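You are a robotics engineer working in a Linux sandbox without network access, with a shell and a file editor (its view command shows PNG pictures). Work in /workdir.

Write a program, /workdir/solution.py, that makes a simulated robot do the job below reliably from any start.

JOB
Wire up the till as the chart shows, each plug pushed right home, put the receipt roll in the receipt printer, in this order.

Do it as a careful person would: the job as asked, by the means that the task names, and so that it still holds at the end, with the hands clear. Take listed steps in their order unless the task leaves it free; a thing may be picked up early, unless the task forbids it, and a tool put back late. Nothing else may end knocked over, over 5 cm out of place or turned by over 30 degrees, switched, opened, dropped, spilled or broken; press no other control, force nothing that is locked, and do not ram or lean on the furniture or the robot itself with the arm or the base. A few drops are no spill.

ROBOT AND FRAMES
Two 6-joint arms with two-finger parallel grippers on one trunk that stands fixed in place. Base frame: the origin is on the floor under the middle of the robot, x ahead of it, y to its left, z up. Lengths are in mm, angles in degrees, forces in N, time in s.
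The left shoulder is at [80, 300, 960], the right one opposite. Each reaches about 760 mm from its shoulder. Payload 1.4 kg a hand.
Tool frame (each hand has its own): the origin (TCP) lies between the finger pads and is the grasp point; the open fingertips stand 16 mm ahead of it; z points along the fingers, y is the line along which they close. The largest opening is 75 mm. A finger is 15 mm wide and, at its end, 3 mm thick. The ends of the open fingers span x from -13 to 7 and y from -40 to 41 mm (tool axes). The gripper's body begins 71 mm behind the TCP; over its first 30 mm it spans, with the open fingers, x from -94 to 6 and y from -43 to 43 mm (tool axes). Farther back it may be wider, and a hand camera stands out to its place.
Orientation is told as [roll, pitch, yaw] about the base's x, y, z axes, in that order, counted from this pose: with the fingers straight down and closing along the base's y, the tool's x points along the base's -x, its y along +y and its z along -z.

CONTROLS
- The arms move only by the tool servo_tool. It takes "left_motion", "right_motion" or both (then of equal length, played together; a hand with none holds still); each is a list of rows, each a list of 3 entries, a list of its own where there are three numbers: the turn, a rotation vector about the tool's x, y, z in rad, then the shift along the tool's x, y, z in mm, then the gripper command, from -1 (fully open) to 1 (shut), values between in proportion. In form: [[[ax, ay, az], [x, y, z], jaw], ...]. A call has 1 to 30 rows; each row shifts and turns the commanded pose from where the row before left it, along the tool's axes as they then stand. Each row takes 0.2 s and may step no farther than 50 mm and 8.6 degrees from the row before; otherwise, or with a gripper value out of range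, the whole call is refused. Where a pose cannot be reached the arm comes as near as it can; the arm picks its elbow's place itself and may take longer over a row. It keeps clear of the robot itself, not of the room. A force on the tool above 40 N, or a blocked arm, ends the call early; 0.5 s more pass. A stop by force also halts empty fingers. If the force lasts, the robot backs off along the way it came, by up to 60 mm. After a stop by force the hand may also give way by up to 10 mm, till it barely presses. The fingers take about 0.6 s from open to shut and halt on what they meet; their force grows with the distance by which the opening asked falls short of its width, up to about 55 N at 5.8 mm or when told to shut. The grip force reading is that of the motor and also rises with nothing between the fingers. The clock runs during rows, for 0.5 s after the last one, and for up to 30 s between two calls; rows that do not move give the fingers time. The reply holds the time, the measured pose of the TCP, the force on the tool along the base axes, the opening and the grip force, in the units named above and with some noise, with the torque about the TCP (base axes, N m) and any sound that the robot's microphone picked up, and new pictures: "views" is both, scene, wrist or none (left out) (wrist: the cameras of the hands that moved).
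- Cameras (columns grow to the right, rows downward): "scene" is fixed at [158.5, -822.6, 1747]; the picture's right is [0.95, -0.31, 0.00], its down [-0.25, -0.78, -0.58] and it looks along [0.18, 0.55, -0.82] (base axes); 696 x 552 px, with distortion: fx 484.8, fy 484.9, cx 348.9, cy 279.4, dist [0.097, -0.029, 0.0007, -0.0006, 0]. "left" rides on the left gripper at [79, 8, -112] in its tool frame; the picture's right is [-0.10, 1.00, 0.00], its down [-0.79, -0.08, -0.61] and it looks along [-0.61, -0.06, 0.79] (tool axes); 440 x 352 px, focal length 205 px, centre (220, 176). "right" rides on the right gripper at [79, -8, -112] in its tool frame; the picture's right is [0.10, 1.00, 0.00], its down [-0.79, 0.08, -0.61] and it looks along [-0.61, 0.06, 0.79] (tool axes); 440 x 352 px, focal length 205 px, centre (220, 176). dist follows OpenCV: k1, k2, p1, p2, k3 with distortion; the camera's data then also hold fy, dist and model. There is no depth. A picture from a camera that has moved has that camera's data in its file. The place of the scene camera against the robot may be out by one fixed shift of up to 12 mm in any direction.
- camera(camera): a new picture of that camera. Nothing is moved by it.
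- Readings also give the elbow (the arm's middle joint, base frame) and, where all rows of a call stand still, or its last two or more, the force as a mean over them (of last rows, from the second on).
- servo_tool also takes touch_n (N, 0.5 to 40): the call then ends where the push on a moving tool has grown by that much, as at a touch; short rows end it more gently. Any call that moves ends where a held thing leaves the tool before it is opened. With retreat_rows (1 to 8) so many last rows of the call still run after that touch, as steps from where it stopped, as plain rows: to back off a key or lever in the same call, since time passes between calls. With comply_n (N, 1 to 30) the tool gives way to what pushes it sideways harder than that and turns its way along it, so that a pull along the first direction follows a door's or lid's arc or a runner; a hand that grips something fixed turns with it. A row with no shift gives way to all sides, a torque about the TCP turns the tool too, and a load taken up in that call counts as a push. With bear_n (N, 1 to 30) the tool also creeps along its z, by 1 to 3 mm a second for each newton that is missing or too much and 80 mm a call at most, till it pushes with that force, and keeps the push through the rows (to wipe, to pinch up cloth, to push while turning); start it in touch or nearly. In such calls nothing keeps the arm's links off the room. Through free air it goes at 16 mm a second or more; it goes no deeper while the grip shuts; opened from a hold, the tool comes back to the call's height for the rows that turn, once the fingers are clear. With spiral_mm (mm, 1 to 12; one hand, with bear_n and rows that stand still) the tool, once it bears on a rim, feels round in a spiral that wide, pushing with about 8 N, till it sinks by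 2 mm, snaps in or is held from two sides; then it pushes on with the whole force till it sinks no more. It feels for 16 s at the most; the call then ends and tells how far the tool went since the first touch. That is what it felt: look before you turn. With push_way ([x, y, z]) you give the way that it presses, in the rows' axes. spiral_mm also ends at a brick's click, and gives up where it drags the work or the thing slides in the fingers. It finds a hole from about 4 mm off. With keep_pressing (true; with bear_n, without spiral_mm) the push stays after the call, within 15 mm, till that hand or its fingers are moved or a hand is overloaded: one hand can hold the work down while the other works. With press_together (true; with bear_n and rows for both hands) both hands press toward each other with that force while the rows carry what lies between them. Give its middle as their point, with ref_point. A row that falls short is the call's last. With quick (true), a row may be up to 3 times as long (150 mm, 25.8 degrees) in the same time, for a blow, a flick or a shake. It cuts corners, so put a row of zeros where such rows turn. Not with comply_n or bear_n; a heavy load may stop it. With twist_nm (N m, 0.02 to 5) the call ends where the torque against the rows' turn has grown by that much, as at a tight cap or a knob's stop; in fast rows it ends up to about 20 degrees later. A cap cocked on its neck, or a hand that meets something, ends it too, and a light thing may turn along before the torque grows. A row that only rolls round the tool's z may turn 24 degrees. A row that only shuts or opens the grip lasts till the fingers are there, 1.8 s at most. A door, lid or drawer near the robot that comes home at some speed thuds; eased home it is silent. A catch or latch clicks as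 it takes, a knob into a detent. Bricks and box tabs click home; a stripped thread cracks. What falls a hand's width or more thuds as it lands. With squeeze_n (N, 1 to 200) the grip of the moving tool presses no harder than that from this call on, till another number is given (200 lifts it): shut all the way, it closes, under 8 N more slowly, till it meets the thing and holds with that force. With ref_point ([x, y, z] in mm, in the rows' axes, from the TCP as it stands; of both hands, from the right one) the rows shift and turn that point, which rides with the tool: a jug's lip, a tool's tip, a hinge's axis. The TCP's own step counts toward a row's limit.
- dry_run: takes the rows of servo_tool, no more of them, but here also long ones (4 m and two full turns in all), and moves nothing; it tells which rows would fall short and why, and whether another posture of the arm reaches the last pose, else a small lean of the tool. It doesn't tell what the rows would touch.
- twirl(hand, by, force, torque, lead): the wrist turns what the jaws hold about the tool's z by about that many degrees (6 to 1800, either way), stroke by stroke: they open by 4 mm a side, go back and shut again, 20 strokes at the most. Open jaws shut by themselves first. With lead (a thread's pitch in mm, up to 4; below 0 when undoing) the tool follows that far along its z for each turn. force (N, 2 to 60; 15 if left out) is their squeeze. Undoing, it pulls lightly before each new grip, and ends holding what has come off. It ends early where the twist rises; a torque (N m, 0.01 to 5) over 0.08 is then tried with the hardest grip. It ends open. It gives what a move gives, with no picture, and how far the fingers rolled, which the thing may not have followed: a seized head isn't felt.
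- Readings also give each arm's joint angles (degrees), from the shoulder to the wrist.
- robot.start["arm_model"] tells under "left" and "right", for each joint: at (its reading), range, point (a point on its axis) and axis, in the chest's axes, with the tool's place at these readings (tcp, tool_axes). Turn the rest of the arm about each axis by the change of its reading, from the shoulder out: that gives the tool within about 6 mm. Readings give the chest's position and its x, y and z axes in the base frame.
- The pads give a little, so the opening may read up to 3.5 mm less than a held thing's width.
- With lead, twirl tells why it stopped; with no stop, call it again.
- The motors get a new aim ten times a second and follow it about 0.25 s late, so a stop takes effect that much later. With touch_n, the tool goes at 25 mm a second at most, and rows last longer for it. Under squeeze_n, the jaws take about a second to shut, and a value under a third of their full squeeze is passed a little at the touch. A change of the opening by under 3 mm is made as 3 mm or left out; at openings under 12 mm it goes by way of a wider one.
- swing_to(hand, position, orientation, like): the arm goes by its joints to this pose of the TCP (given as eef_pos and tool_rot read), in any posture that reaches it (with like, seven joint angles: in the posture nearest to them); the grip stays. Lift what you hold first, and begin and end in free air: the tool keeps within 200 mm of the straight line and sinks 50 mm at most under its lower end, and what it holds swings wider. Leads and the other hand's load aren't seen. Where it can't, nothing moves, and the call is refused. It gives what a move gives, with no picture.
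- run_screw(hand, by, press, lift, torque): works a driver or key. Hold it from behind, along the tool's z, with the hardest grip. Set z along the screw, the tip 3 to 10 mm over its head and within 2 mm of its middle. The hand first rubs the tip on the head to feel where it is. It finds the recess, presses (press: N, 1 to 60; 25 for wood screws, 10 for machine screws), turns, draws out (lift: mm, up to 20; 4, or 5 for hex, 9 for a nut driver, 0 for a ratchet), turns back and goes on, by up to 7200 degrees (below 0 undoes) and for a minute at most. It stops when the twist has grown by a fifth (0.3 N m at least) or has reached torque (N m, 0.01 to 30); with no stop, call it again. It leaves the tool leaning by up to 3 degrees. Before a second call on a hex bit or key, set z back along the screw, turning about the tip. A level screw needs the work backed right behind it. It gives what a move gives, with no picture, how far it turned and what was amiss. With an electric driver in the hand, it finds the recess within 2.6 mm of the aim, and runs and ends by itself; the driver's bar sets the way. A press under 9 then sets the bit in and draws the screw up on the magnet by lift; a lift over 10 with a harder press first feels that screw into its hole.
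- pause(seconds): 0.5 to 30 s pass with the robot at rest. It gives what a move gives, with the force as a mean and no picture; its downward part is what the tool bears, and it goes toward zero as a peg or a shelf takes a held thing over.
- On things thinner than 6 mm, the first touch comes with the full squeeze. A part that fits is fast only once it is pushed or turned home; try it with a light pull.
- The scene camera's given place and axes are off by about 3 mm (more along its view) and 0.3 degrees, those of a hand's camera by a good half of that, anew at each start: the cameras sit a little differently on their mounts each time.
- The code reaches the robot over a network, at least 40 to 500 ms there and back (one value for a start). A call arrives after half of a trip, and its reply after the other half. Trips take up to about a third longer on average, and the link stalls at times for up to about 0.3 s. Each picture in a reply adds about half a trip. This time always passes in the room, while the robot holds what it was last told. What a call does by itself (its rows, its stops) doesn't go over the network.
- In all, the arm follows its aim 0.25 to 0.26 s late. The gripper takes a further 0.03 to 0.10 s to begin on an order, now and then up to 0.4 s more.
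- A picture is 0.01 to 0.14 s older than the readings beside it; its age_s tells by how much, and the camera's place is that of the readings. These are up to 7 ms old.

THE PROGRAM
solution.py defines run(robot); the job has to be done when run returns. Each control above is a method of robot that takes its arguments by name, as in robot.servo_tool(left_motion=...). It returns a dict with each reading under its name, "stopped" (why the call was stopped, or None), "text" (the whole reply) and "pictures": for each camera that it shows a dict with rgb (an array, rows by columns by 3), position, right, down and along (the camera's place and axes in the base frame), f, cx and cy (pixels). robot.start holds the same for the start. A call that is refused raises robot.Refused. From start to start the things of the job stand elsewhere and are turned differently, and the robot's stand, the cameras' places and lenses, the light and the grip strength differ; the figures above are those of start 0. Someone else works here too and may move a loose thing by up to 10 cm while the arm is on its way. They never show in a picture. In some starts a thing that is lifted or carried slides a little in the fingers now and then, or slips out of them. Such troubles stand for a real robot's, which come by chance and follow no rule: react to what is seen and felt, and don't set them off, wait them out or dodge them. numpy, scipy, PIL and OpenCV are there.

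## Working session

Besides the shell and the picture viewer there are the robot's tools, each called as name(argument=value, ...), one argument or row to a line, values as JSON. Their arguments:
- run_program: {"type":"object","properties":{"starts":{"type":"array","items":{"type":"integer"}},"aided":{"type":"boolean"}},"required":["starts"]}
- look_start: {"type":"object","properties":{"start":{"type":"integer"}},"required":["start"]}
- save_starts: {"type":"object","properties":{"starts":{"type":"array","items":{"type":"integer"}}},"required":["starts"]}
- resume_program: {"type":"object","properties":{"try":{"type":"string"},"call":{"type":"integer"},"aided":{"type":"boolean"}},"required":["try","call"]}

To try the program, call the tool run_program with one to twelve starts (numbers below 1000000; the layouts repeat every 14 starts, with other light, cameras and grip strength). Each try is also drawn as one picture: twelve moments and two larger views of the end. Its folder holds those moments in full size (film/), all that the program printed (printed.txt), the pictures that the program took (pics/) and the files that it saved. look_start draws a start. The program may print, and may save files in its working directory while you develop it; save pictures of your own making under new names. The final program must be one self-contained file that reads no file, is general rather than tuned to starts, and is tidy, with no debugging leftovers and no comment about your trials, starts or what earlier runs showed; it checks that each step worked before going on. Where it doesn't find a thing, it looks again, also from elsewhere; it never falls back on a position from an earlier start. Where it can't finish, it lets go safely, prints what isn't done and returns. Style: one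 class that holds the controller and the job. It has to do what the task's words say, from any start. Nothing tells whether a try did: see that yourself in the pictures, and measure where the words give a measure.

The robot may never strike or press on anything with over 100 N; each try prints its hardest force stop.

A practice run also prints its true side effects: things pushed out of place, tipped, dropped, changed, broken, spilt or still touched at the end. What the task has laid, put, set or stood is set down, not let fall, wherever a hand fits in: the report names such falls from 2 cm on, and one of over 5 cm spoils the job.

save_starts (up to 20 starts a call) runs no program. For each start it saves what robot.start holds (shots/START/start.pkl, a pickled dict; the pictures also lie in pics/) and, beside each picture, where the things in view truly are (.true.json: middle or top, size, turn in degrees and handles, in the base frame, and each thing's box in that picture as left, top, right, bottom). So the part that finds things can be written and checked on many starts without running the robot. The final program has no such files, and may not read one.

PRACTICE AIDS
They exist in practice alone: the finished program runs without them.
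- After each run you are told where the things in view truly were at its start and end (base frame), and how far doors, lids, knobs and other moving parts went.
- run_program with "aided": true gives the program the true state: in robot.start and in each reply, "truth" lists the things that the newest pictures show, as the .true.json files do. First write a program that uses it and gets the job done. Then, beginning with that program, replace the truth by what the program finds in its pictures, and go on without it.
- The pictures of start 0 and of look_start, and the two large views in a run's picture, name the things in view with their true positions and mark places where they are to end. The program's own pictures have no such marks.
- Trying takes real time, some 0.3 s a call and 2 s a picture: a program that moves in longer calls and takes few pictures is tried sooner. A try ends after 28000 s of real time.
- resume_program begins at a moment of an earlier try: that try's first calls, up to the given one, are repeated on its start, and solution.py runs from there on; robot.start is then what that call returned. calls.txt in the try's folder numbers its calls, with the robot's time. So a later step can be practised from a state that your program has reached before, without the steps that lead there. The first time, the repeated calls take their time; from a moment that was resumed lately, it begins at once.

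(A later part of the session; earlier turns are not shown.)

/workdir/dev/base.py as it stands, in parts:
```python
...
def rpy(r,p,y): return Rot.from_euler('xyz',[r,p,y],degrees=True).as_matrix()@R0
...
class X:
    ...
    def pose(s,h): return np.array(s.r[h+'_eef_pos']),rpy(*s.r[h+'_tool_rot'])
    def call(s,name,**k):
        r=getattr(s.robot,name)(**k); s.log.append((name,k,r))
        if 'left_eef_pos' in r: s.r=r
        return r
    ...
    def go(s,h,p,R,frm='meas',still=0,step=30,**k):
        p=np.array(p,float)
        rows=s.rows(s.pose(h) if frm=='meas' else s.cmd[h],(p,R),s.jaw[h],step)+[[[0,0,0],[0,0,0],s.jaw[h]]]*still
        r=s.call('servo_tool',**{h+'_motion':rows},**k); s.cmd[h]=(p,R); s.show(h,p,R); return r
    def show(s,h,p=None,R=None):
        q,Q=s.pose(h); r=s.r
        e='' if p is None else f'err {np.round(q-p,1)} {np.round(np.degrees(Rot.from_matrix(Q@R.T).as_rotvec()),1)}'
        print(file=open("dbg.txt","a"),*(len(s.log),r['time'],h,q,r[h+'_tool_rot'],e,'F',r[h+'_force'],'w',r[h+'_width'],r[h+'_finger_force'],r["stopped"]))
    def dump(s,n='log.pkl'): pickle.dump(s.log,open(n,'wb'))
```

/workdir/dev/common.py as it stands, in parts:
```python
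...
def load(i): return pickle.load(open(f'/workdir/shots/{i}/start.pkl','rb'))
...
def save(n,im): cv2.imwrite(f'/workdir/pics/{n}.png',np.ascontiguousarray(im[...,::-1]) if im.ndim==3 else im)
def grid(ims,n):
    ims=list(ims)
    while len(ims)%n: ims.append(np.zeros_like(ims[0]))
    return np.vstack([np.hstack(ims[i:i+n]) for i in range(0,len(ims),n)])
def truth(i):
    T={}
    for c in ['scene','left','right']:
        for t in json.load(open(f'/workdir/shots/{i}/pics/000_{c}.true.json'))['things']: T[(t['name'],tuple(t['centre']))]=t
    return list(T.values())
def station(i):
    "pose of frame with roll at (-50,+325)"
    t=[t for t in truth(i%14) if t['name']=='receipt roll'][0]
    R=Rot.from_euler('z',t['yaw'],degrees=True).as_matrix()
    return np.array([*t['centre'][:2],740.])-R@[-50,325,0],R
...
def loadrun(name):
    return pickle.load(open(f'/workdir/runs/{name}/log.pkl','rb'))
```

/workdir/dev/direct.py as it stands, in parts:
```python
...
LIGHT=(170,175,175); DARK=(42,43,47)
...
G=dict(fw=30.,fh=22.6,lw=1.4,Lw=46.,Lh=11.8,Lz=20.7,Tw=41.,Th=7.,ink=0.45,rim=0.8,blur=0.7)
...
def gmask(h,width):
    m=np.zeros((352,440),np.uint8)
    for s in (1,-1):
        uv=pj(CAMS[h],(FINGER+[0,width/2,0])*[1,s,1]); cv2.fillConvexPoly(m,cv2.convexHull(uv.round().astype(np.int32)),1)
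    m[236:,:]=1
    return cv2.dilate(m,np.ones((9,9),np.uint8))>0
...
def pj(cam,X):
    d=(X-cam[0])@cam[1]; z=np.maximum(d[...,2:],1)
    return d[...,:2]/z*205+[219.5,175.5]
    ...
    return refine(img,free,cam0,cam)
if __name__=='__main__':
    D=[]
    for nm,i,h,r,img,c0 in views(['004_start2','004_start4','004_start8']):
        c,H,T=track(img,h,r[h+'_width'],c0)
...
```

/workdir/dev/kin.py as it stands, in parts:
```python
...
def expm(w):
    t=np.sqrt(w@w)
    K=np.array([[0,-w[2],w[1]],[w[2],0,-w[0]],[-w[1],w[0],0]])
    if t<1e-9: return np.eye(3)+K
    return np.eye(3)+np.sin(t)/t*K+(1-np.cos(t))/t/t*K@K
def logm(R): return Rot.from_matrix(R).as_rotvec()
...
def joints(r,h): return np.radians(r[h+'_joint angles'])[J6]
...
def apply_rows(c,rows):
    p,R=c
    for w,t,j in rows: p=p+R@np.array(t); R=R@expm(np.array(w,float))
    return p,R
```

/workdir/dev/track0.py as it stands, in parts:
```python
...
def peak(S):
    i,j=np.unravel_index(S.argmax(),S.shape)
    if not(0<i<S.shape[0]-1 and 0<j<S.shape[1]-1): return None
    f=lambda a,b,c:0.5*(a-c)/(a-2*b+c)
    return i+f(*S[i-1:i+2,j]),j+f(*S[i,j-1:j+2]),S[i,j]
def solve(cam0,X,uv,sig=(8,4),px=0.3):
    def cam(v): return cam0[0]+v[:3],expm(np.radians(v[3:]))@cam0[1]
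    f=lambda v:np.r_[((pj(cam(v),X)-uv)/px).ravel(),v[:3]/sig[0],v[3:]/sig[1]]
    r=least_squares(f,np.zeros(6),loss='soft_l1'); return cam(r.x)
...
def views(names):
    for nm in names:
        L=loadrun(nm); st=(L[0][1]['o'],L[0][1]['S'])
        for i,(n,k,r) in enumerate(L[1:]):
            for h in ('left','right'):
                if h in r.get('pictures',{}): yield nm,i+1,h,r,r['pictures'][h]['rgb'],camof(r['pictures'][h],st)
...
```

View /workdir/pics/z.png

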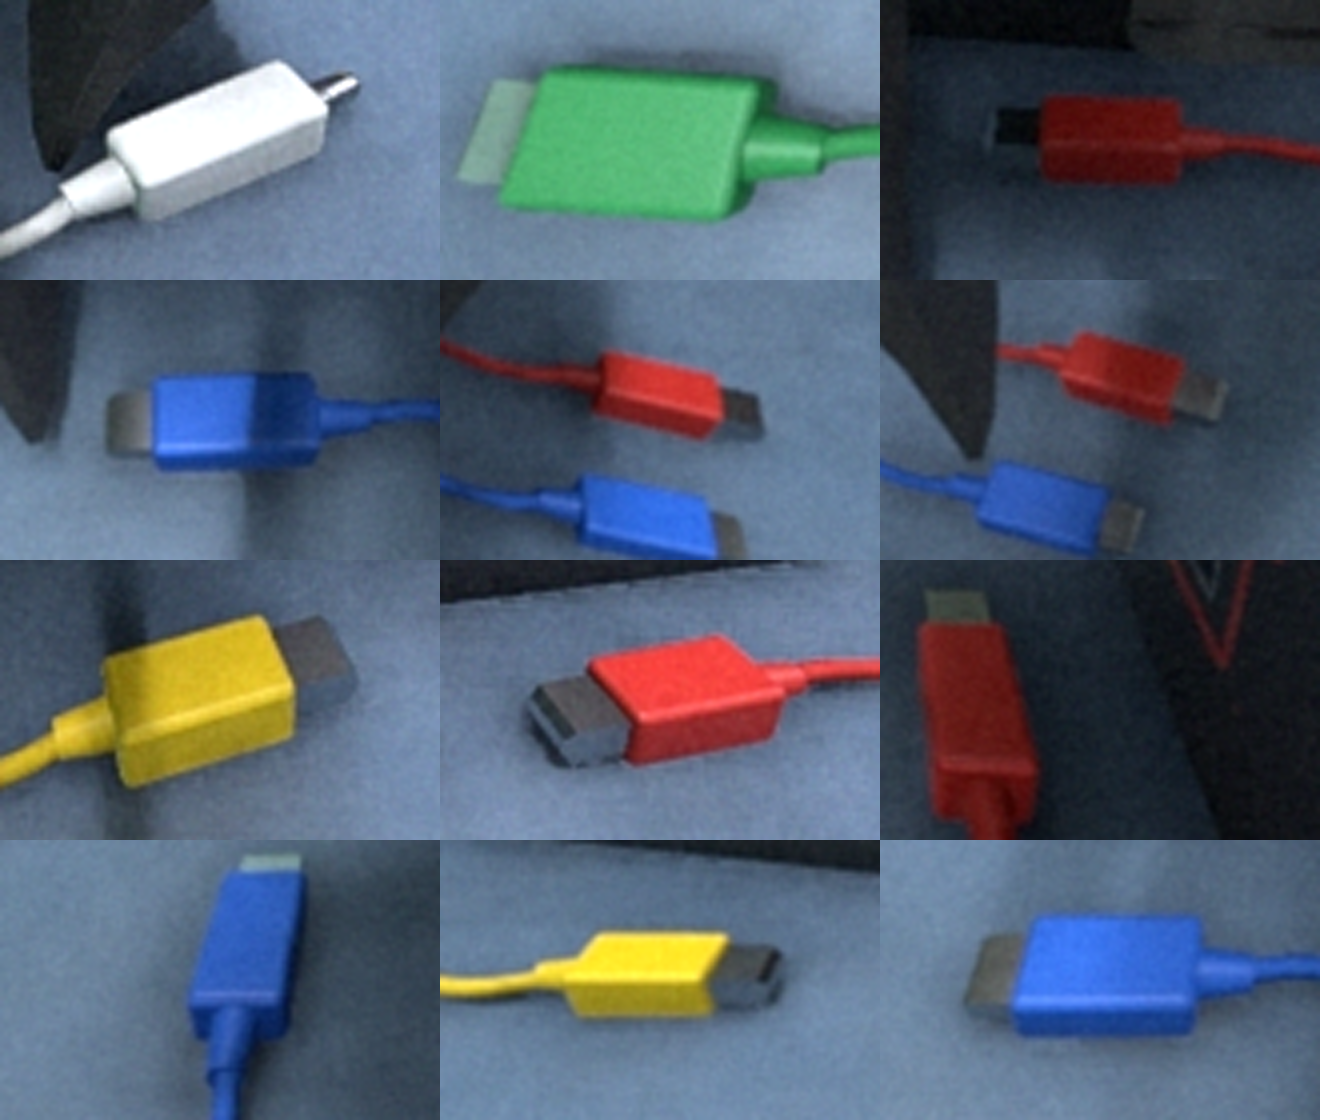

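```bash
cd /workdir/dev; python3 - <<'EOF'
import re
s=open('direct.py').read()
s=re.sub(r"SOCK=\[.*?\]\nP=","""SOCK=[('white',0,-0.4,97,LIGHT),('yellow',0,-50.2,97,LIGHT),('red',0,-100,97,LIGHT),('green',0,-149.8,97,LIGHT),('blue',0,-199.6,97,LIGHT),
('white',0,235,23.9,DARK),('yellow',0,130,33.9,DARK),('red',0,-160,33.9,DARK),('green',0,-305,33.9,LIGHT),('blue',0,-415,33.9,DARK)]
P=""",s,flags=re.S)
s=re.sub(r"G=dict\(.*\)","G=dict(fw=29.6,fh=22.5,lw=1.25,Lw=45.75,Lh=11.95,Lz=20.5,Tw=41.,Th=7.,ink=0.3,rim=0.75)",s)
open('direct.py','w').write(s)
EOF
export OMP_NUM_THREADS=1; python3 direct.py >/dev/null; cat > kfit.py <<'EOF'
from direct import *
from scipy.optimize import least_squares
import sys
names=['004_start2','004_start4','004_start8']
D=[d for d in pickle.load(open('D.pkl','rb')) if sum(t[2]>0.75 for t in d[6].values())>=3]
LL={n:loadrun(n) for n in names}
groups=[(n,h) for n in names for h in('left','right')]
items=[]
for nm,i,h,c0,c,H,T in D:
    L=LL[nm]; K=Kin(L[0][2],h); r=L[i][2]; q=joints(r,h); p,R,J,A,Pt=K.fk(q,True); o=L[0][1]['o']
    qp=joints(L[i-1][2],h)
    # gravity lever: unit masses at elbow, wrist, hand
    m=[(Pt[2],1,0.8),((Pt[1]+Pt[2])/2,1,0.6),(Pt[3],2,0.6),((Pt[2]+Pt[3])/2,2,0.4),(Pt[4],3,0.4),(Pt[5],4,0.35),(Pt[5]+R[:,2]*50,5,0.5)]
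    tau=np.array([sum(A[j]@np.cross(x-Pt[j],[0,0,-9.81*w])/1000 for x,l,w in m if l>=j) for j in range(6)])
    cp=c0[0]+o; Jc=np.vstack([np.cross(A,cp-Pt).T*np.pi/180,A.T])
    Jm=np.zeros((6,6)); Jm[:3,:3]=R; Jm[3:,3:]=R
    y=np.r_[c[0]-c0[0],np.degrees(logm(c[1]@c0[1].T))]
    C=np.linalg.inv(H)+np.diag([.1]*3+[.02]*3)**2; W=np.linalg.cholesky(np.linalg.inv(C)).T
    fr=J.T@np.r_[r[h+'_force'],np.array(r[h+'_moment'])*1000]/1000
    items.append(dict(g=groups.index((nm,h)),Jc=Jc,Jm=Jm,y=y,W=W,tau=tau,sg=np.sign(q-qp),q=q,C=C,fr=fr,i=i))
def fit(feats,show=True):
    n=len(groups); per=12+sum(6 for f in feats if f[1]); sh=3+sum(6 for f in feats if not f[1]); N=per*n+sh
    A=[];b=[]
    for it in items:
        M=np.zeros((6,N)); o=per*it['g']; M[:,o:o+6]=it['Jc']; M[:,o+6:o+12]=it['Jm']; M[:3,per*n:per*n+3]=np.eye(3); a=o+12; s=per*n+3
        for f,own in feats:
            if own: M[:,a:a+6]=it['Jc']*f(it); a+=6
            else: M[:,s:s+6]=it['Jc']*f(it); s+=6
        it['M']=M; A.append(it['W']@M); b.append(it['W']@it['y'])
    pr=np.r_[np.tile(np.r_[[3]*6,[1.5]*3,[.25]*3,[2]*(per-12)],n),[20]*3,[2]*(sh-3)]
    A=np.vstack(A+[np.diag(1/pr)]); b=np.r_[np.concatenate(b),np.zeros(N)]
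    x=np.linalg.lstsq(A,b,rcond=None)[0]; res=(A@x-b)[:6*len(items)]
    E=np.array([it['y']-it['M']@x for it in items])
    print('chi rms',res.std().round(2),'res rms',E.std(0))
    if show:
        for g in range(n): print(groups[g],x[per*g:per*g+per])
        print('shared',x[per*n:])
    return x
print(len(items),np.median([np.sqrt(np.diag(it['C'])) for it in items],0), np.std([it['tau'] for it in items],0),np.mean([it['tau'] for it in items],0))
fit([])
fit([(lambda it:it['tau'],0)])
fit([(lambda it:it['tau'],0),(lambda it:np.sign(it['tau']),0)],0)
fit([(lambda it:it['tau'],0),(lambda it:it['sg'],0)],0)
fit([(lambda it:it['tau'],1)],0)
fit([(lambda it:it['tau'],0),(lambda it:it['q']-np.radians([0,30,100,30,90,0]),1)],0)
fit([(lambda it:it['tau'],0),(lambda it:np.tanh(it['tau']/.05),1),(lambda it:it['sg'],0)],1)
EOF
python3 kfit.py
```

```text
69 [0.61 0.46 0.93 0.05 0.21 0.1 ] [0.   2.53 0.34 0.22 0.11 0.  ] [ 0.    8.8   5.13  0.69 -0.09  0.  ]
chi rms 4.65 res rms [2.05 1.25 1.58 0.16 0.46 0.28]
('004_start2', 'left') [ 0.16  0.92 -0.49  1.27  1.74  0.13 -0.58 -1.54  1.36  0.11 -0.07  0.12]
('004_start2', 'right') [ 0.48  0.39 -0.4   0.6   1.78  2.2   1.91  1.27  0.34 -0.19  0.25 -0.09]
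('004_start4', 'left') [-1.05  1.16 -1.39  3.95  0.19  0.6   0.1  -4.44  2.06  0.51  0.51  0.3 ]
('004_start4', 'right') [ 0.18  0.38  0.43 -0.07  1.4   1.15 -2.31  1.25 -2.53  0.25 -0.01 -0.08]
('004_start8', 'left') [-1.28  1.02 -0.4   1.55 -2.62 -1.2  -3.17 -1.51 -0.45  0.21 -0.06  0.16]
('004_start8', 'right') [-0.15  0.13  0.4  -0.2   0.15 -0.34 -1.71  0.09 -0.77  0.16  0.16  0.01]
shared [ 7.64  1.01 -2.76]
chi rms 4.31 res rms [2.15 1.2  1.67 0.13 0.5  0.28]
('004_start2', 'left') [ 0.2  -1.   -0.09  1.5   1.7   0.13 -0.57 -2.34  1.39 -0.16 -0.05  0.2 ]
('004_start2', 'right') [ 0.53 -0.98 -0.43  1.15  1.9   2.25  0.53  1.56 -1.88 -0.25  0.43 -0.1 ]
('004_start4', 'left') [-0.98 -0.81 -1.03  4.23  0.31  0.56  0.08 -5.02  2.47  0.4   0.69  0.31]
('004_start4', 'right') [ 0.22 -1.    0.27  0.61  1.49  1.17 -3.35  1.44 -4.36  0.19  0.12 -0.08]
('004_start8', 'left') [-1.27 -0.85 -0.01  1.82 -2.63 -1.25 -3.67 -2.54 -0.95  0.02  0.06  0.2 ]
('004_start8', 'right') [-0.11 -1.24  0.27  0.49  0.27 -0.31 -2.93  0.45 -2.82  0.08  0.36  0.  ]
shared [ 8.29  0.83 -9.52 -0.    0.08 -0.01  0.17 -0.28 -0.  ]
chi rms 4.29 res rms [2.15 1.19 1.69 0.14 0.5  0.28]
chi rms 3.28 res rms [1.98 0.99 1.52 0.13 0.45 0.26]
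chi rms 4.17 res rms [2.14 1.25 1.67 0.14 0.49 0.29]
chi rms 3.76 res rms [2.03 1.33 1.72 0.14 0.51 0.29]
chi rms 3.2 res rms [1.92 0.96 1.45 0.13 0.43 0.25]
('004_start2', 'left') [ 0.16 -0.05 -0.32 -1.63  1.8   0.06 -0.4  -1.51  0.43  0.11 -0.19  0.08 -0.   -0.02 -0.14  3.37 -0.06  0.02]
('004_start2', 'right') [ 0.49 -0.28 -0.31  0.81  1.74  2.26  0.59  2.67 -1.38 -0.13  0.12 -0.2  -0.   -0.12 -0.14  0.36  0.05  0.02]
('004_start4', 'left') [-1.18  0.07 -1.06  3.35  0.27  0.53  0.96 -5.12  2.1   0.52  0.12  0.35  0.    0.03 -0.47  1.49  0.22  0.01]
('004_start4', 'right') [ 0.32 -0.33  0.22  0.36  1.44  1.23 -2.47  2.08 -3.57  0.27 -0.21 -0.1  -0.   -0.15  0.1   0.16 -0.01 -0.04]
('004_start8', 'left') [-1.22 -0.01 -0.25  1.15 -2.67 -1.38 -2.43 -0.98 -1.43  0.06 -0.01  0.08  0.   -0.01 -0.11  0.63 -0.25  0.02]
('004_start8', 'right') [-0.11 -0.45  0.21  0.28  0.14 -0.29 -2.44  1.33 -2.31  0.18 -0.05 -0.08  0.   -0.2   0.1   0.12  0.05 -0.01]
shared [ 8.41 -0.09 -7.53  0.    0.05 -0.01  0.11  0.81  0.   -0.15 -0.04 -0.02 -0.05 -0.09 -0.1 ]
```

```bash
cd /workdir/dev; python3 -c "
from common import *; from kin import *
np.set_printoptions(precision=2,suppress=True,linewidth=200)
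for nm in ('004_start2','004_start4','004_start8'):
  L=loadrun(nm); st=L[0][2]
  for h in ('left','right'):
    K=Kin(st,h); c=pose(st,h); qp=joints(st,h); A=[];B=[];Dq=[]
    for n,k,r in L[1:]:
        if h+'_motion' not in k: continue
        if 'out of reach' in r['text'] : break
        if k[h+'_motion'][-1][1]!=[0,0,0]: break
        c=apply_rows(c,k[h+'_motion']); q=joints(r,h); p,R,J,_,_=K.fk(q,True)
        qc,e=K.ik(*c,q); A.append(qc-q); B.append(-J.T@np.r_[r[h+'_force'],np.array(r[h+'_moment'])*1000]/1000); Dq.append(q-qp); qp=q
    A=np.array(A);B=np.array(B);Dq=np.degrees(Dq)
    f=[np.polyfit(A[:,j],B[:,j],1) for j in range(6)]
    print(nm,h,len(A),'K',np.array(f)[:,0],'res deg',np.degrees([np.std(B[:,j]-np.polyval(f[j],A[:,j]))/f[j][0] for j in range(6)]))
    print('    +',np.degrees([np.median(A[Dq[:,j]>2,j]) for j in range(6)]),'-',np.degrees([np.median(A[Dq[:,j]<-2,j]) for j in range(6)]))
ims=[]
for i in (0,2,4,8):
    im=load(i)['pictures']['left']['rgb'][130:330,120:340]; ims.append(cv2.resize(np.clip(im*1.7,0,255).astype(np.uint8),None,fx=1.5,fy=1.5))
    m=cv2.matchTemplate(load(i)['pictures']['left']['rgb'][270:345,130:320].astype(np.float32),load(2)['pictures']['left']['rgb'][280:335,145:305].astype(np.float32),cv2.TM_CCOEFF_NORMED)
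    import track0; print(i,np.array(track0.peak(m))-[10,15,0])
"

```

```text
004_start2 left 22 K [ 14.4  -30.08  87.58 -22.4    5.39  -2.68] res deg [ 1.66 -1.21  0.75 -4.12  1.56 -4.75]
    + [0.39 1.   0.57 0.92 0.79 0.78] - [-0.35 -1.34 -1.17 -0.66 -0.7  -0.75]
004_start2 right 25 K [53.94 -1.14 98.6   7.49 -0.36  7.84] res deg [  0.32 -35.56   0.39   8.1  -26.89   0.86]
    + [0.18 1.01 0.54 0.79 0.85 0.71] - [-0.3  -1.28 -1.14 -0.71 -0.78 -0.76]
004_start4 left 17 K [ 28.78 -22.61 113.94   7.91   7.75  -3.44] res deg [ 0.93 -2.07  0.48 10.88  1.14 -3.4 ]
    + [0.3  1.11 0.83 0.78 0.96 0.65] - [-0.2  -1.22 -1.15 -0.95 -0.73 -0.63]
004_start4 right 25 K [41.66 -3.6  94.33  7.51 -0.    6.5 ] res deg [    0.35    -9.26     0.39     7.91 -8628.93     0.99]
    + [0.32 1.08 0.52 1.15 0.65 0.83] - [-0.3  -1.1  -1.5  -0.73 -0.69 -0.79]
004_start8 left 22 K [ 19.1  -20.12  59.28 -28.23   7.12  -1.25] res deg [ 1.21 -1.76  1.23 -2.96  1.15 -9.63]
    + [0.43 1.39 0.43 0.49 0.79 0.67] - [-0.16 -1.2  -1.16 -0.84 -0.54 -0.53]
004_start8 right 25 K [28.64  0.94 86.37  1.28 -2.98  6.66] res deg [ 0.6  38.15  0.36 43.69 -3.05  0.96]
    + [0.22 1.18 0.47 1.1  0.58 0.6 ] - [-0.3  -0.99 -1.46 -0.81 -0.73 -0.52]
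0 [2.96 1.98 0.88]
2 [ 0.01 -0.    1.  ]
4 [-4.64  1.95  0.88]
8 [-5.96  3.58  0.93]
```

```bash
cd /workdir/dev; python3 -c "
from common import *; from kin import *
np.set_printoptions(precision=2,suppress=True,linewidth=200)
X=[];Y=[]
for nm in ('004_start2','004_start4','004_start8'):
  L=loadrun(nm); st=L[0][2]
  for h in ('left','right'):
    K=Kin(st,h); c=pose(st,h); qp=joints(st,h)
    for n,k,r in L[1:]:
        if h+'_motion' not in k: continue
        if 'out of reach' in r['text'] : break
        if k[h+'_motion'][-1][1]!=[0,0,0]: break
        c=apply_rows(c,k[h+'_motion']); q=joints(r,h); p,R,J,_,_=K.fk(q,True); J[:3]/=1000
        qc,e=K.ik(*c,q); X.append((J,qc-q)); Y.append(np.r_[r[h+'_force'],r[h+'_moment']])
Y=np.array(Y)
for lam in (0,0.01,0.03,0.05,0.1):
  A=np.array([-np.linalg.solve(J@J.T+lam**2*np.eye(6),J)*d for J,d in X])
  k=np.linalg.lstsq(A[:,:3].reshape(-1,6),Y[:,:3].ravel(),rcond=None)[0]; print(lam,k,(A@k-Y).std(0),Y.std(0))
for i in range(6): print(Y[i],(A@k)[i])
print(np.linalg.lstsq(A@k,Y,rcond=None)[0].T)
"

```

```text
0 [36.54 43.42  3.27 -2.85  3.71  6.78] [2.37 2.13 1.36 0.81 0.72 0.29] [4.43 3.98 1.8  0.06 0.07 0.08]
0.01 [36.55 43.61  4.02 -2.64  3.71  6.75] [2.34 2.12 1.34 0.81 0.72 0.29] [4.43 3.98 1.8  0.06 0.07 0.08]
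0.03 [36.77 44.78  9.95 -1.37  3.7   6.59] [2.12 2.04 1.2  0.8  0.74 0.29] [4.43 3.98 1.8  0.06 0.07 0.08]
0.05 [37.55 46.56 20.17  0.25  3.66  6.43] [1.83 1.9  1.02 0.77 0.78 0.28] [4.43 3.98 1.8  0.06 0.07 0.08]
0.1 [42.59 53.15 47.9   3.62  3.19  6.94] [1.59 1.78 0.98 0.61 0.83 0.2 ] [4.43 3.98 1.8  0.06 0.07 0.08]
[ 4.6   0.1  -2.    0.04  0.08 -0.11] [ 6.85 -0.54 -1.09  0.18  1.5   0.01]
[-5.    0.3   0.2  -0.03  0.1   0.02] [-4.28  0.62  1.51 -0.13 -0.73 -0.06]
[ 4.2  -0.3  -2.   -0.09 -0.06  0.02] [ 3.09  0.01 -1.25 -0.03  0.62  0.15]
[-4.6   0.2  -0.8   0.07 -0.11 -0.05] [-5.98 -0.21 -0.32  0.01 -1.42  0.08]
[ 5.4   0.2  -0.2  -0.07  0.1   0.05] [ 5.   -0.81 -1.92  0.1   1.11  0.04]
[-3.5   4.4  -0.7  -0.06 -0.04 -0.1 ] [-3.7   3.34  0.51 -0.63 -0.85 -0.34]
[[ 0.85  0.76 -0.2   4.3   0.39  0.69]
 [ 0.23  0.67  0.21 -2.36 -1.04  0.08]
 [-0.12 -0.41  0.94 -1.42  0.95 -0.34]
 [ 0.01  0.04  0.01  0.22 -0.07  0.04]
 [-0.08 -0.05  0.   -0.19  0.37 -0.01]
 [ 0.01  0.01  0.01 -0.02 -0.03  0.28]]
```

```bash
cd /workdir/dev; cat > ff.py <<'EOF'
from common import *; from kin import *
np.set_printoptions(precision=2,suppress=True,linewidth=200)
X=[];Y=[]
for nm in ('004_start2','004_start4','004_start8'):
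  L=loadrun(nm); st=L[0][2]
  for h in ('left','right'):
    K=Kin(st,h); c=pose(st,h); qp=joints(st,h)
    for n,k,r in L[1:]:
        if h+'_motion' not in k: continue
        if 'out of reach' in r['text'] : break
        if k[h+'_motion'][-1][1]!=[0,0,0]: break
        c=apply_rows(c,k[h+'_motion']); q=joints(r,h); p,R,J,_,_=K.fk(q,True); J[:3]/=1000
        qc,e=K.ik(*c,q); X.append((J,qc-q)); Y.append(np.r_[r[h+'_force'],r[h+'_moment']])
Y=np.array(Y)
for w in (1,0.3,0.1,0.03):
 for lam in (0.001,0.01,0.03,0.1):
  W=np.diag([1,1,1,w,w,w])
  A=np.array([-W@np.linalg.solve(W@J@J.T@W+lam**2*np.eye(6),W@J)*d for J,d in X])
  k=np.linalg.lstsq(A[:,:3].reshape(-1,6),Y[:,:3].ravel(),rcond=None)[0]; print(w,lam,k,(A@k-Y).std(0))
A=np.array([np.vstack([-np.linalg.solve(J[:3,:3].T,np.eye(3)),]) *d[:3] for J,d in X]); k=np.linalg.lstsq(A.reshape(-1,3),Y[:,:3].ravel(),rcond=None)[0]; print(k,(A@k-Y[:,:3]).std(0))
EOF
python3 ff.py
```

```text
1 0.001 [36.54 43.42  3.27 -2.84  3.71  6.78] [2.37 2.13 1.36 0.81 0.72 0.29]
1 0.01 [36.55 43.61  4.02 -2.64  3.71  6.75] [2.34 2.12 1.34 0.81 0.72 0.29]
1 0.03 [36.77 44.78  9.95 -1.37  3.7   6.59] [2.12 2.04 1.2  0.8  0.74 0.29]
1 0.1 [42.59 53.15 47.9   3.62  3.19  6.94] [1.59 1.78 0.98 0.61 0.83 0.2 ]
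0.3 0.001 [36.54 43.42  3.28 -2.84  3.71  6.78] [2.37 2.13 1.36 0.81 0.72 0.29]
0.3 0.01 [36.56 43.67  4.49 -2.45  3.67  6.7 ] [2.33 2.12 1.33 0.81 0.72 0.29]
0.3 0.03 [36.86 44.91 13.68 -0.15  3.52  6.31] [2.02 2.   1.13 0.79 0.74 0.28]
0.3 0.1 [42.86 50.36 60.83  6.6   2.78  8.82] [1.65 1.93 1.05 0.49 0.7  0.13]
0.1 0.001 [36.54 43.43  3.32 -2.82  3.71  6.77] [2.37 2.13 1.36 0.81 0.72 0.29]
0.1 0.01 [36.59 43.99  8.47 -0.93  3.4   6.35] [2.19 2.07 1.23 0.8  0.72 0.29]
0.1 0.03 [37.12 43.58 34.63  5.1   3.1   6.74] [1.7  1.9  1.02 0.63 0.69 0.19]
0.1 0.1 [ 43.55  37.71 101.1   19.88 -12.74  16.01] [1.89 2.26 1.1  0.24 0.31 0.05]
0.03 0.001 [36.54 43.49  3.79 -2.62  3.67  6.72] [2.35 2.12 1.34 0.81 0.72 0.29]
0.03 0.01 [36.78 42.34 35.62  5.95  2.69  6.93] [1.71 1.92 1.04 0.61 0.67 0.18]
0.03 0.03 [ 39.24  30.66  85.32  16.71 -14.53  14.15] [1.9  2.27 1.15 0.26 0.3  0.05]
0.03 0.1 [ 47.62  29.53 126.93  21.73 -15.05 -22.17] [2.06 2.38 1.14 0.07 0.07 0.1 ]
[42.65 23.69 31.99] [2.27 2.39 2.22]
```

```bash
cd /workdir; cat dev/base.py > solution.py; cat >> solution.py <<'EOF'
def run(robot):
    x=X(robot)
    o=np.array([500,0,740.]); h='right'; R=rpy(0,-42,0); x.jaw[h]=0.9
    def note(t):
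        print(t,[l for l in x.r['text'].split('\n') if not l.startswith(('left_','right_','chest','time','right joints'))],file=open('dbg.txt','a'))
    x.go(h,o+[-100,-110,100],R,frm='cmd',still=3)
    x.go(h,o+[-50,-110,45],R,frm='cmd',still=3,views='both')
    for d in range(-40,50,10):
        x.go(h,o+[d,-110,45],R,frm='cmd',still=3,step=5); note(d)
        if x.r['stopped'] or x.r['right_force'][0]<-28: break
    x.call('camera',camera='right')
    x.go(h,o+[-50,-110,45],R,frm='cmd',still=3,step=10)
    x.go(h,o+[-30,-110,45],R,frm='cmd',still=3,step=10)
    way=(R.T@[1,0,0]).tolist(); z=[[0,0,0],[0,0,0],0.9]
    for f in (8,16,28):
        x.call('servo_tool',right_motion=[z]*15,bear_n=f,push_way=way,keep_pressing=True); x.show(h); note('bear')
    x.call('camera',camera='right')
    x.call('servo_tool',right_motion=[z]*5,bear_n=20,push_way=way); x.show(h); note('bear no keep')
    x.call('servo_tool',right_motion=[z]*5); x.show(h); note('still')
    x.call('servo_tool',right_motion=[[[0,0,0],(R.T@[-10,0,0]).tolist(),0.9]]*4+[z]*4); x.show(h); note('back 40')
    x.call('servo_tool',right_motion=[[[0,0,0],(R.T@[0,0,-5]).tolist(),0.9]]*12,touch_n=6); x.show(h); note('touch')
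    x.call('servo_tool',right_motion=[z]*5); x.show(h); note('still')
    x.call('servo_tool',right_motion=[[[0,0,0],(R.T@[0,0,10]).tolist(),0.9]]*4+[z]*4); x.show(h); note('up 40')
    x.log.insert(0,('start',dict(o=o,S=np.eye(3)),robot.start))
    x.dump()
EOF
```

```text
(no output)
```

run_program(
  starts=[2],
  aided=true,
)

```text
start 2: the program ran to its end; ended at 37 s after 19 calls; force stops 2, the hardest at 40 N; side effects: none; picture: runs/006_start2/film.png
truly, at the start (base frame, mm): white lead middle [327.0, 206.0, 743.0]; white plug middle [347.0, 33.0, 746.0], turned -173.0 degrees; white plug middle [307.0, 378.0, 746.0], turned 7.0 degrees; yellow lead middle [419.0, 111.0, 743.0]; yellow plug middle [445.0, -62.0, 747.0], turned -171.0 degrees; yellow plug middle [393.0, 285.0, 747.0], turned 8.0 degrees; red lead middle [469.0, -342.0, 743.0]; red plug middle [459.0, -167.0, 747.0], turned 3.0 degrees; red plug middle [479.0, -517.0, 747.0], turned -177.0 degrees; green lead middle [313.0, -277.0, 743.0]; green plug middle [310.0, -103.0, 745.0], turned 1.0 degrees; green plug middle [316.0, -450.0, 745.0], turned -179.0 degrees; blue lead middle [415.0, -340.0, 743.0]; blue plug middle [393.0, -168.0, 745.0], turned 7.0 degrees; blue plug middle [437.0, -512.0, 745.0], turned -173.0 degrees; receipt roll middle [450.0, 325.0, 769.0], turned 0.0 degrees
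truly, at the end (base frame, mm): white lead middle [327.0, 206.0, 743.0]; white plug middle [347.0, 33.0, 746.0], turned -173.0 degrees; white plug middle [307.0, 378.0, 746.0], turned 7.0 degrees; yellow lead middle [419.0, 111.0, 743.0]; yellow plug middle [445.0, -62.0, 747.0], turned -171.0 degrees; yellow plug middle [393.0, 285.0, 747.0], turned 8.0 degrees; red lead middle [469.0, -342.0, 743.0]; red plug middle [459.0, -167.0, 747.0], turned 3.0 degrees; red plug middle [479.0, -517.0, 747.0], turned -177.0 degrees; green lead middle [313.0, -277.0, 743.0]; green plug middle [310.0, -103.0, 745.0], turned 1.0 degrees; green plug middle [316.0, -450.0, 745.0], turned -179.0 degrees; blue lead middle [415.0, -340.0, 743.0]; blue plug middle [393.0, -168.0, 745.0], turned 7.0 degrees; blue plug middle [437.0, -512.0, 745.0], turned -173.0 degrees; receipt roll middle [450.0, 325.0, 769.0], turned 0.0 degrees
```

```bash
cd /workdir; cut -c1-420 runs/006_start2/dbg.txt | grep -v '\[\]$'; cd dev; python3 -c "
from common import *; from kin import *
np.set_printoptions(precision=2,suppress=True,linewidth=200)
L=loadrun('006_start2'); st=L[0][2]; h='right'
K=Kin(st,h); c=pose(st,h)
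for n,k,r in L[1:12]:
    if h+'_motion' not in k: continue
    c=apply_rows(c,k[h+'_motion']); q=joints(r,h); p,R,J,_,_=K.fk(q,True); J[:3]/=1000
    qc,e=K.ik(*c,q); print(np.degrees(qc-q),-J.T@np.r_[r[h+'_force'],r[h+'_moment']],r[h+'_moment'])
"
```

```text
1 2.6 right [ 403.3 -104.   848.4] [1.0, -42.4, 0.6] err [3.3 6.  8.4] [ 0.7 -0.4  1.3] F [-0.1, 0.6, 3.4] w 2.9 0.0 None
2 4.5 right [ 443.8 -111.5  786.9] [-0.4, -41.8, -0.2] err [-6.2 -1.5  1.9] [-0.3  0.2 -0.5] F [-5.3, -2.2, 1.9] w 2.9 0.1 None
3 6.2 right [ 456.1 -110.8  789.3] [0.1, -42.5, -0.6] err [-3.9 -0.8  4.3] [ 0.1 -0.5 -0.5] F [-5.4, -2.9, 3.0] w 2.9 0.2 None
4 7.9 right [ 464.6 -110.2  790.5] [0.4, -42.8, -0.8] err [-5.4 -0.2  5.5] [ 0.3 -0.8 -0.5] F [-10.6, -4.0, 5.2] w 2.7 0.0 None
5 9.6 right [ 463.3 -111.4  790.7] [-0.7, -41.5, -0.1] err [-16.7  -1.4   5.7] [-0.5  0.5 -0.6] F [-24.6, -8.9, 12.4] w 2.2 0.1 None
6 11.0 right [ 459.2 -113.9  793.4] [-2.6, -39.5, 1.0] err [-30.8  -3.9   8.4] [-2.   2.5 -0.7] F [-3.9, 0.4, 3.6] w 2.7 0.1 stopped in row 4 (right hand): the force on the tool passed its limit at 40 N (the readings are from after the stop); the commanded pose is now the measured one
-10 ['stops so far: 1, the hardest at 40 N', 'stopped in row 4 (right hand): the force on the tool passed its limit at 40 N (the readings are from after the stop); the commanded pose is now the measured one']
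8 13.2 right [ 419.2 -115.   784.8] [-2.7, -38.0, 2.0] err [-30.8  -5.   -0.2] [-2.1  4.   0.3] F [5.2, 2.4, -2.5] w 2.9 0.1 None
9 14.9 right [ 438.2 -112.   796.2] [-1.1, -40.2, -0.1] err [-31.8  -2.   11.2] [-0.8  1.8 -0.8] F [-4.2, -2.5, 1.9] w 2.9 0.1 None
10 18.6 right [ 463.  -114.4  797.7] [-2.5, -39.6, 0.6]  F [-14.7, -4.6, 6.6] w 2.7 0.1 None
bear ['stops so far: 1, the hardest at 40 N']
11 22.2 right [ 461.3 -115.7  798.4] [-3.6, -38.1, 1.4]  F [-22.1, -7.2, 11.4] w 2.4 0.0 None
bear ['stops so far: 1, the hardest at 40 N']
12 24.1 right [ 455.7 -118.6  802.5] [-6.1, -34.8, 3.0]  F [-2.6, -0.9, 3.1] w 2.7 0.1 stopped in row 7 (right hand): the force on the tool passed its limit at 40 N (the readings are from after the stop); the commanded pose is now the measured one
bear ['stops so far: 2, the hardest at 40 N', 'stopped in row 7 (right hand): the force on the tool passed its limit at 40 N (the readings are from after the stop); the commanded pose is now the measured one']
14 25.9 right [ 452.1 -122.2  804.8] [-8.3, -31.2, 4.5]  F [-23.6, -6.6, 11.6] w 2.2 0.0 None
bear no keep ['stops so far: 2, the hardest at 40 N']
15 27.6 right [ 451.9 -122.3  805. ] [-8.4, -31.0, 4.5]  F [-24.2, -7.3, 12.4] w 2.2 0.1 None
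still ['stops so far: 2, the hardest at 40 N']
16 29.9 right [ 443.9 -121.3  793.9] [-6.5, -33.9, 3.6]  F [4.7, 3.2, -2.5] w 2.9 0.1 None
back 40 ['stops so far: 2, the hardest at 40 N']
17 33.3 right [ 444.3 -121.3  757.7] [-5.4, -35.8, 2.9]  F [-0.6, 0.4, 2.7] w 2.8 0.0 stopped in row 12 (right hand): the force on the tool changed by as much as was asked; the commanded pose now lies on the row's line, as far along as the tool got
touch ['stops so far: 2, the hardest at 40 N', "stopped in row 12 (right hand): the force on the tool changed by as much as was asked; the commanded pose now lies on the row's line, as far along as the tool got"]
18 34.9 right [ 444.3 -121.3  757.7] [-5.4, -35.8, 2.9]  F [-0.5, -0.1, 1.3] w 2.8 0.2 None
still ['stops so far: 2, the hardest at 40 N']
19 37.2 right [ 440.9 -123.4  782.1] [-6.4, -34.2, 3.5]  F [0.3, -1.4, -4.2] w 2.9 0.1 None
up 40 ['stops so far: 2, the hardest at 40 N']
[-0.09  0.66  1.13 -0.76  1.07  0.87] [-0.33  1.17  1.02  0.31  0.07  0.07] [-0.04, 0.13, 0.1]
[-0.41  1.12 -1.01 -0.67 -0.7  -0.71] [-0.07 -0.29 -1.84 -1.07 -0.13  0.09] [-0.07, 0.05, -0.08]
[-0.41  1.3  -1.18  0.09 -0.69 -0.69] [ 0.22  0.21 -1.58 -0.94 -0.24  0.04] [0.03, 0.01, -0.09]
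[-0.57  1.71 -1.82  0.61 -0.76 -0.83] [-0.4   1.18 -2.05 -0.88 -0.29 -0.01] [0.27, -0.84, 0.0]
[-1.2   3.04 -3.12 -1.12 -1.21 -1.43] [-1.34  3.93 -3.57 -1.07 -0.45 -0.17] [1.15, -2.85, 0.29]
[-2.1   4.79 -3.89 -4.69 -2.04 -2.01] [-1.11  1.89  0.68  0.58  0.22 -0.1 ] [0.37, -0.83, 0.22]
[-1.81  3.22 -2.81 -5.47 -0.7  -1.61] [ 0.01 -0.07  1.56  0.91  0.13  0.  ] [-0.06, 0.09, 0.09]
[-2.27  5.61 -4.72 -3.89 -1.56 -2.73] [ 0.23  0.   -1.37 -0.81 -0.16  0.01] [0.07, -0.01, -0.07]
[-0.37  2.21  1.88 -7.49 -1.16 -0.93] [-0.96  1.71 -2.58 -1.22 -0.2  -0.06] [0.46, -1.32, 0.08]
[ -0.27   2.11   3.28 -10.39  -1.16  -0.73] [-1.35  3.37 -3.32 -1.66 -0.36 -0.11] [0.8, -2.14, 0.17]
```

```bash
cd /workdir
cd dev; cat > plug0.py <<'EOF'
from direct import *
SIZE=dict(white=(13,13,10),yellow=(16,14,13),red=(16,14,13),green=(17,11,9),blue=(17,11,9))
TINT=dict(white=(1,0,-0.65),yellow=(0.3,0.7,-1),red=(1,-0.9,-0.1),green=(-0.6,1,-0.5),blue=(-1,-0.6,1))
CORN=np.array([(x,y,z) for x in(-1,1) for y in(-1,1) for z in(-1,1)],float)
def outline(cam,pose,c,L=30,rr=1.2):
    w,h,_=SIZE[c]; C=CORN*(np.array([L,w,h])/2-rr)
    W=lambda X:pose[0]+X@pose[1].T
    uv=pj(cam,W(C)); idx=cv2.convexHull(uv.astype(np.float32),returnPoints=False).ravel(); mid=uv.mean(0)
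    X=[];N=[];Rr=[]
    for a,b in zip(idx,np.roll(idx,-1)):
        d=uv[b]-uv[a]; l=np.linalg.norm(d)
        if l<2: continue
        n=np.array([d[1],-d[0]])/l; n*=np.sign(n@(uv[a]-mid))
        for t in (np.arange(int(l/2)+1)+.5)/(int(l/2)+1): X.append(C[a]+t*(C[b]-C[a])); N.append(n); Rr.append(rr)
    X,N,Rr=map(np.array,(X,N,Rr))
    sc=205/((pose[0]-cam[0])@cam[1])[2]
    ax=np.array([(-L/2-t,0,0) for t in np.arange(0,12.1,1.5)]); au=pj(cam,W(ax)); rad=np.linspace(4.1,3.0,len(ax))
    u=pj(cam,W(X))+N*rr*sc
    keep=(np.linalg.norm(u[:,None]-au,axis=2)>rad*sc+1.5).all(1); X,N,Rr=X[keep],N[keep],Rr[keep]
    d=au[-1]-au[0]; n=np.array([d[1],-d[0]])/np.linalg.norm(d); hull=uv[idx].astype(np.float32)
    for a,p,r in zip(ax[1:-1],au[1:-1],rad[1:-1]):
        for s in(1,-1):
            if cv2.pointPolygonTest(hull,tuple(p+s*n*r*sc),True)<-2-rr*sc: X=np.vstack([X,a]); N=np.vstack([N,s*n]); Rr=np.r_[Rr,r]
    return X,N,Rr
def edges(sig,free,cam,pose,c,reach,**k):
    X,N,Rr=outline(cam,pose,c,**k); Wp=pose[0]+X@pose[1].T; z=((Wp-cam[0])@cam[1])[:,2]
    u=pj(cam,Wp)+N*(Rr*205/z)[:,None]; t=np.arange(-reach-2.5,reach+2.51,0.5)
    g=(u[:,None]+t[:,None]*N[:,None]).astype(np.float32); S=cv2.remap(sig,g[...,0],g[...,1],cv2.INTER_LINEAR)
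    ok=cv2.remap(free.astype(np.float32),g[...,0],g[...,1],cv2.INTER_NEAREST).min(1)>0
    ins,out=S[:,:-8],S[:,8:]; G=S[:,2:-6]-S[:,6:-2]
    score=G*np.clip(1-np.maximum(out,0)/np.maximum(ins,1),0,1); i=score[:,1:-1].argmax(1)+1; r=np.arange(len(i))
    for _ in range(2): i=np.clip(i+np.stack([G[r,i-1],G[r,i],G[r,i+1]],1).argmax(1)-1,1,G.shape[1]-2)
    a,b,d=G[r,i-1],G[r,i],G[r,i+1]; off=t[4:-4][i]+0.5*np.clip(0.5*(a-d)/np.minimum(a-2*b+d,-1e-6),-1,1)
    ok&=(score[r,i]>max(4,0.3*np.percentile(score.max(1),70)))
    return X[ok],N[ok],Rr[ok],(u+N*off[:,None])[ok],ok.mean()
def fit(img,free,cam,pose0,c,sig6,reaches=(5,3,2,1.5),**k):
    sig=cv2.GaussianBlur(img.astype(np.float32)@np.float32(TINT[c]),(0,0),0.6); v=np.zeros(6)
    P=lambda v:(pose0[0]+pose0[1]@v[:3],pose0[1]@expm(np.radians(v[3:])))
    for reach in reaches:
        X,N,Rr,U,frac=edges(sig,free,cam,P(v),c,reach,**k)
        if len(X)<10: return None
        def res(v):
            p=P(v); Wp=p[0]+X@p[1].T; z=((Wp-cam[0])@cam[1])[:,2]
            return ((U-pj(cam,Wp))*N).sum(1)-Rr*205/z
        for _ in range(4):
            r=res(v); J=np.stack([(res(v+e*.01)-r)/.01 for e in np.eye(6)],1); w=1/(1+(r/(0.3*reach))**2)/0.8**2
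            H=(J*w[:,None]).T@J+np.diag(np.array(sig6,float)**-2.); v=v-np.linalg.solve(H,(J*w[:,None]).T@r+v/np.array(sig6)**2)
    return P(v),v,res(v),frac,H,U,(X,N)
if __name__=='__main__':
  names=['004_start2','004_start4','004_start8']; V={v[:3]:v for v in views(names)}
  D=[d for d in pickle.load(open('D.pkl','rb')) if sum(t[2]>0.75 for t in d[6].values())>=3]
  A=[];B=[];RR={}
  for nm,i,h,c0,cam,H,T in D:
    sd=np.sqrt(np.diag(np.linalg.inv(H)))
    if sd[4]>0.25: continue
    img=V[nm,i,h][4]; free=~gmask(h,V[nm,i,h][3][h+'_width']); n=int(nm.split('start')[1]); o,S=station(n)
    for t in truth(n):
        if 'plug' not in t['name']: continue
        c=t['name'].split()[0]; R=Rot.from_euler('z',t['yaw']+90,degrees=True).as_matrix()
        p=np.array(t['centre'])-o-R[:,0]*(SIZE[c][2]-12)/2; p[2]=SIZE[c][1]/2
        p0=p+[8,0,-7]; u=pj(cam,p0)
        if not(25<u[0]<415 and 25<u[1]<230) or np.linalg.norm(p0-cam[0])>260: continue
        f=fit(img,free,cam,(p0,R),c,[8,8,8,.01,.01,2])
        if f is None or f[3]<0.6 or np.abs(f[2]).mean()>.5: continue
        d=f[0][0]-cam[0]; d/=np.linalg.norm(d); M=np.eye(3)-np.outer(d,d)*0.9
        A.append(M); B.append(M@(f[0][0]-p)); RR.setdefault(c,[]).append((f[0][0]-p,d,np.linalg.norm(f[0][0]-cam[0]),np.abs(f[2]).mean(),f[1][5]))
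  x=np.linalg.lstsq(np.vstack(A),np.concatenate(B),rcond=None)[0]; print(len(A),x,np.std([b-a@x for a,b in zip(A,B)],0))
  for c,l in RR.items(): print(c,len(l),'depth %',np.array([100*(e-x)@d/r for e,d,r,_,_ in l]).round(1),np.mean([a[3] for a in l]),np.std([a[4] for a in l]))
EOF
python3 plug0.py
```

```text
42 [ 4.2  -0.57 -4.5 ] [0.44 1.02 0.46]
yellow 14 depth % [2.3 4.1 4.6 3.8 3.  4.7 4.4 3.8 4.5 4.2 4.5 2.3 2.7 3.5] 0.33772631116190627 0.29639248657469264
white 4 depth % [-0.3 -0.1  1.  -2.3] 0.28045900187650885 0.11064411961524791
red 12 depth % [3.2 2.9 2.  3.3 2.4 3.1 4.4 3.8 2.4 3.1 3.9 4.4] 0.304216381056813 0.25371609215051905
blue 11 depth % [0.8 3.2 0.8 2.3 2.1 1.5 1.  0.8 4.3 2.4 0.3] 0.3396496384837903 0.30769089232949315
green 1 depth % [2.1] 0.3985155151614321 0.0
```

```bash
cd /workdir/dev; cat > plug1.py <<'EOF'
from plug0 import *
names=['004_start2','004_start4','004_start8']; V={v[:3]:v for v in views(names)}
D=[d for d in pickle.load(open('D.pkl','rb')) if sum(t[2]>0.75 for t in d[6].values())>=3]
I=[]
for nm,i,h,c0,cam,H,T in D:
    sd=np.sqrt(np.diag(np.linalg.inv(H)))
    if sd[4]>0.4: continue
    img=V[nm,i,h][4]; free=~gmask(h,V[nm,i,h][3][h+'_width']); n=int(nm.split('start')[1]); o,S=station(n)
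    for t in truth(n):
        if 'plug' not in t['name']: continue
        c=t['name'].split()[0]; R=Rot.from_euler('z',t['yaw']+90,degrees=True).as_matrix()
        p=np.array(t['centre'])-o; p[2]=SIZE[c][1]/2; p0=p+[4.2,-.6,-4.5]; u=pj(cam,p0)
        if not(25<u[0]<415 and 25<u[1]<230) or np.linalg.norm(p0-cam[0])>240: continue
        I.append((img,free,cam,p0,R,c))
for grp in (('white',),('yellow','red'),('green','blue')):
  for L,rr in ((30,1.2),(30,2),(29,1.2),(29,2),(28,1.2),(28,2),(27,1.2)):
    o=[]
    for img,free,cam,p0,R,c in I:
        if c not in grp: continue
        f=fit(img,free,cam,(p0,R),c,[8,8,8,.01,.01,2],L=L,rr=rr)
        if f is None or f[3]<0.6: continue
        d=f[0][0]-cam[0]; r=np.linalg.norm(d); e=f[0][0]-p0; e2=e-d*e[2]/d[2]
        o.append((np.abs(f[2]).mean(),100*e@d/r/r,e2@R[:,0]))
    print(grp,L,rr,len(o),np.median(o,0).round(3))
ims=[]
for img,free,cam,p0,R,c in I[::4][:12]:
    f=fit(img,free,cam,(p0,R),c,[8,8,8,.01,.01,2],L=29,rr=1.5)
    if f is None: continue
    u=pj(cam,f[0][0]); M=np.float32([[5,0,160-5*u[0]],[0,5,110-5*u[1]]]); im=cv2.warpAffine(np.clip(img*1.6,0,255).astype(np.uint8),M,(320,220),flags=cv2.INTER_CUBIC)
    for q,r,n in zip(f[5],f[2],f[6][1]):
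        cv2.circle(im,tuple((M@np.r_[q,1]).astype(int)),1,(255,0,255),-1); cv2.circle(im,tuple((M@np.r_[q-r*n,1]).astype(int)),0,(0,255,255),-1)
    ims.append(im)
save('z',grid(ims,4))
EOF
python3 plug1.py
```

```text
('white',) 30 1.2 2 [ 0.26 -2.69  0.07]
('white',) 30 2 2 [ 0.22 -3.78  0.17]
('white',) 29 1.2 2 [ 0.33 -3.23  0.49]
('white',) 29 2 2 [ 0.32 -2.04  1.04]
('white',) 28 1.2 2 [ 0.48 -1.83  1.34]
('white',) 28 2 2 [ 0.37 -2.13  1.57]
('white',) 27 1.2 1 [ 0.37 -0.55  2.11]
('yellow', 'red') 30 1.2 28 [ 0.33  3.12 -0.38]
('yellow', 'red') 30 2 28 [ 0.25  0.03 -0.69]
('yellow', 'red') 29 1.2 28 [0.31 3.16 0.15]
('yellow', 'red') 29 2 28 [ 0.29  0.09 -0.29]
('yellow', 'red') 28 1.2 28 [0.25 3.38 0.66]
('yellow', 'red') 28 2 28 [0.24 0.14 0.3 ]
('yellow', 'red') 27 1.2 28 [0.23 3.48 1.14]
('green', 'blue') 30 1.2 12 [0.41 1.51 0.59]
('green', 'blue') 30 2 12 [ 0.26 -3.13  0.74]
('green', 'blue') 29 1.2 12 [0.39 1.69 0.47]
('green', 'blue') 29 2 12 [ 0.38 -3.03  0.26]
('green', 'blue') 28 1.2 12 [0.34 1.72 1.11]
('green', 'blue') 28 2 12 [ 0.33 -2.75  0.8 ]
('green', 'blue') 27 1.2 12 [0.33 2.02 1.16]
```

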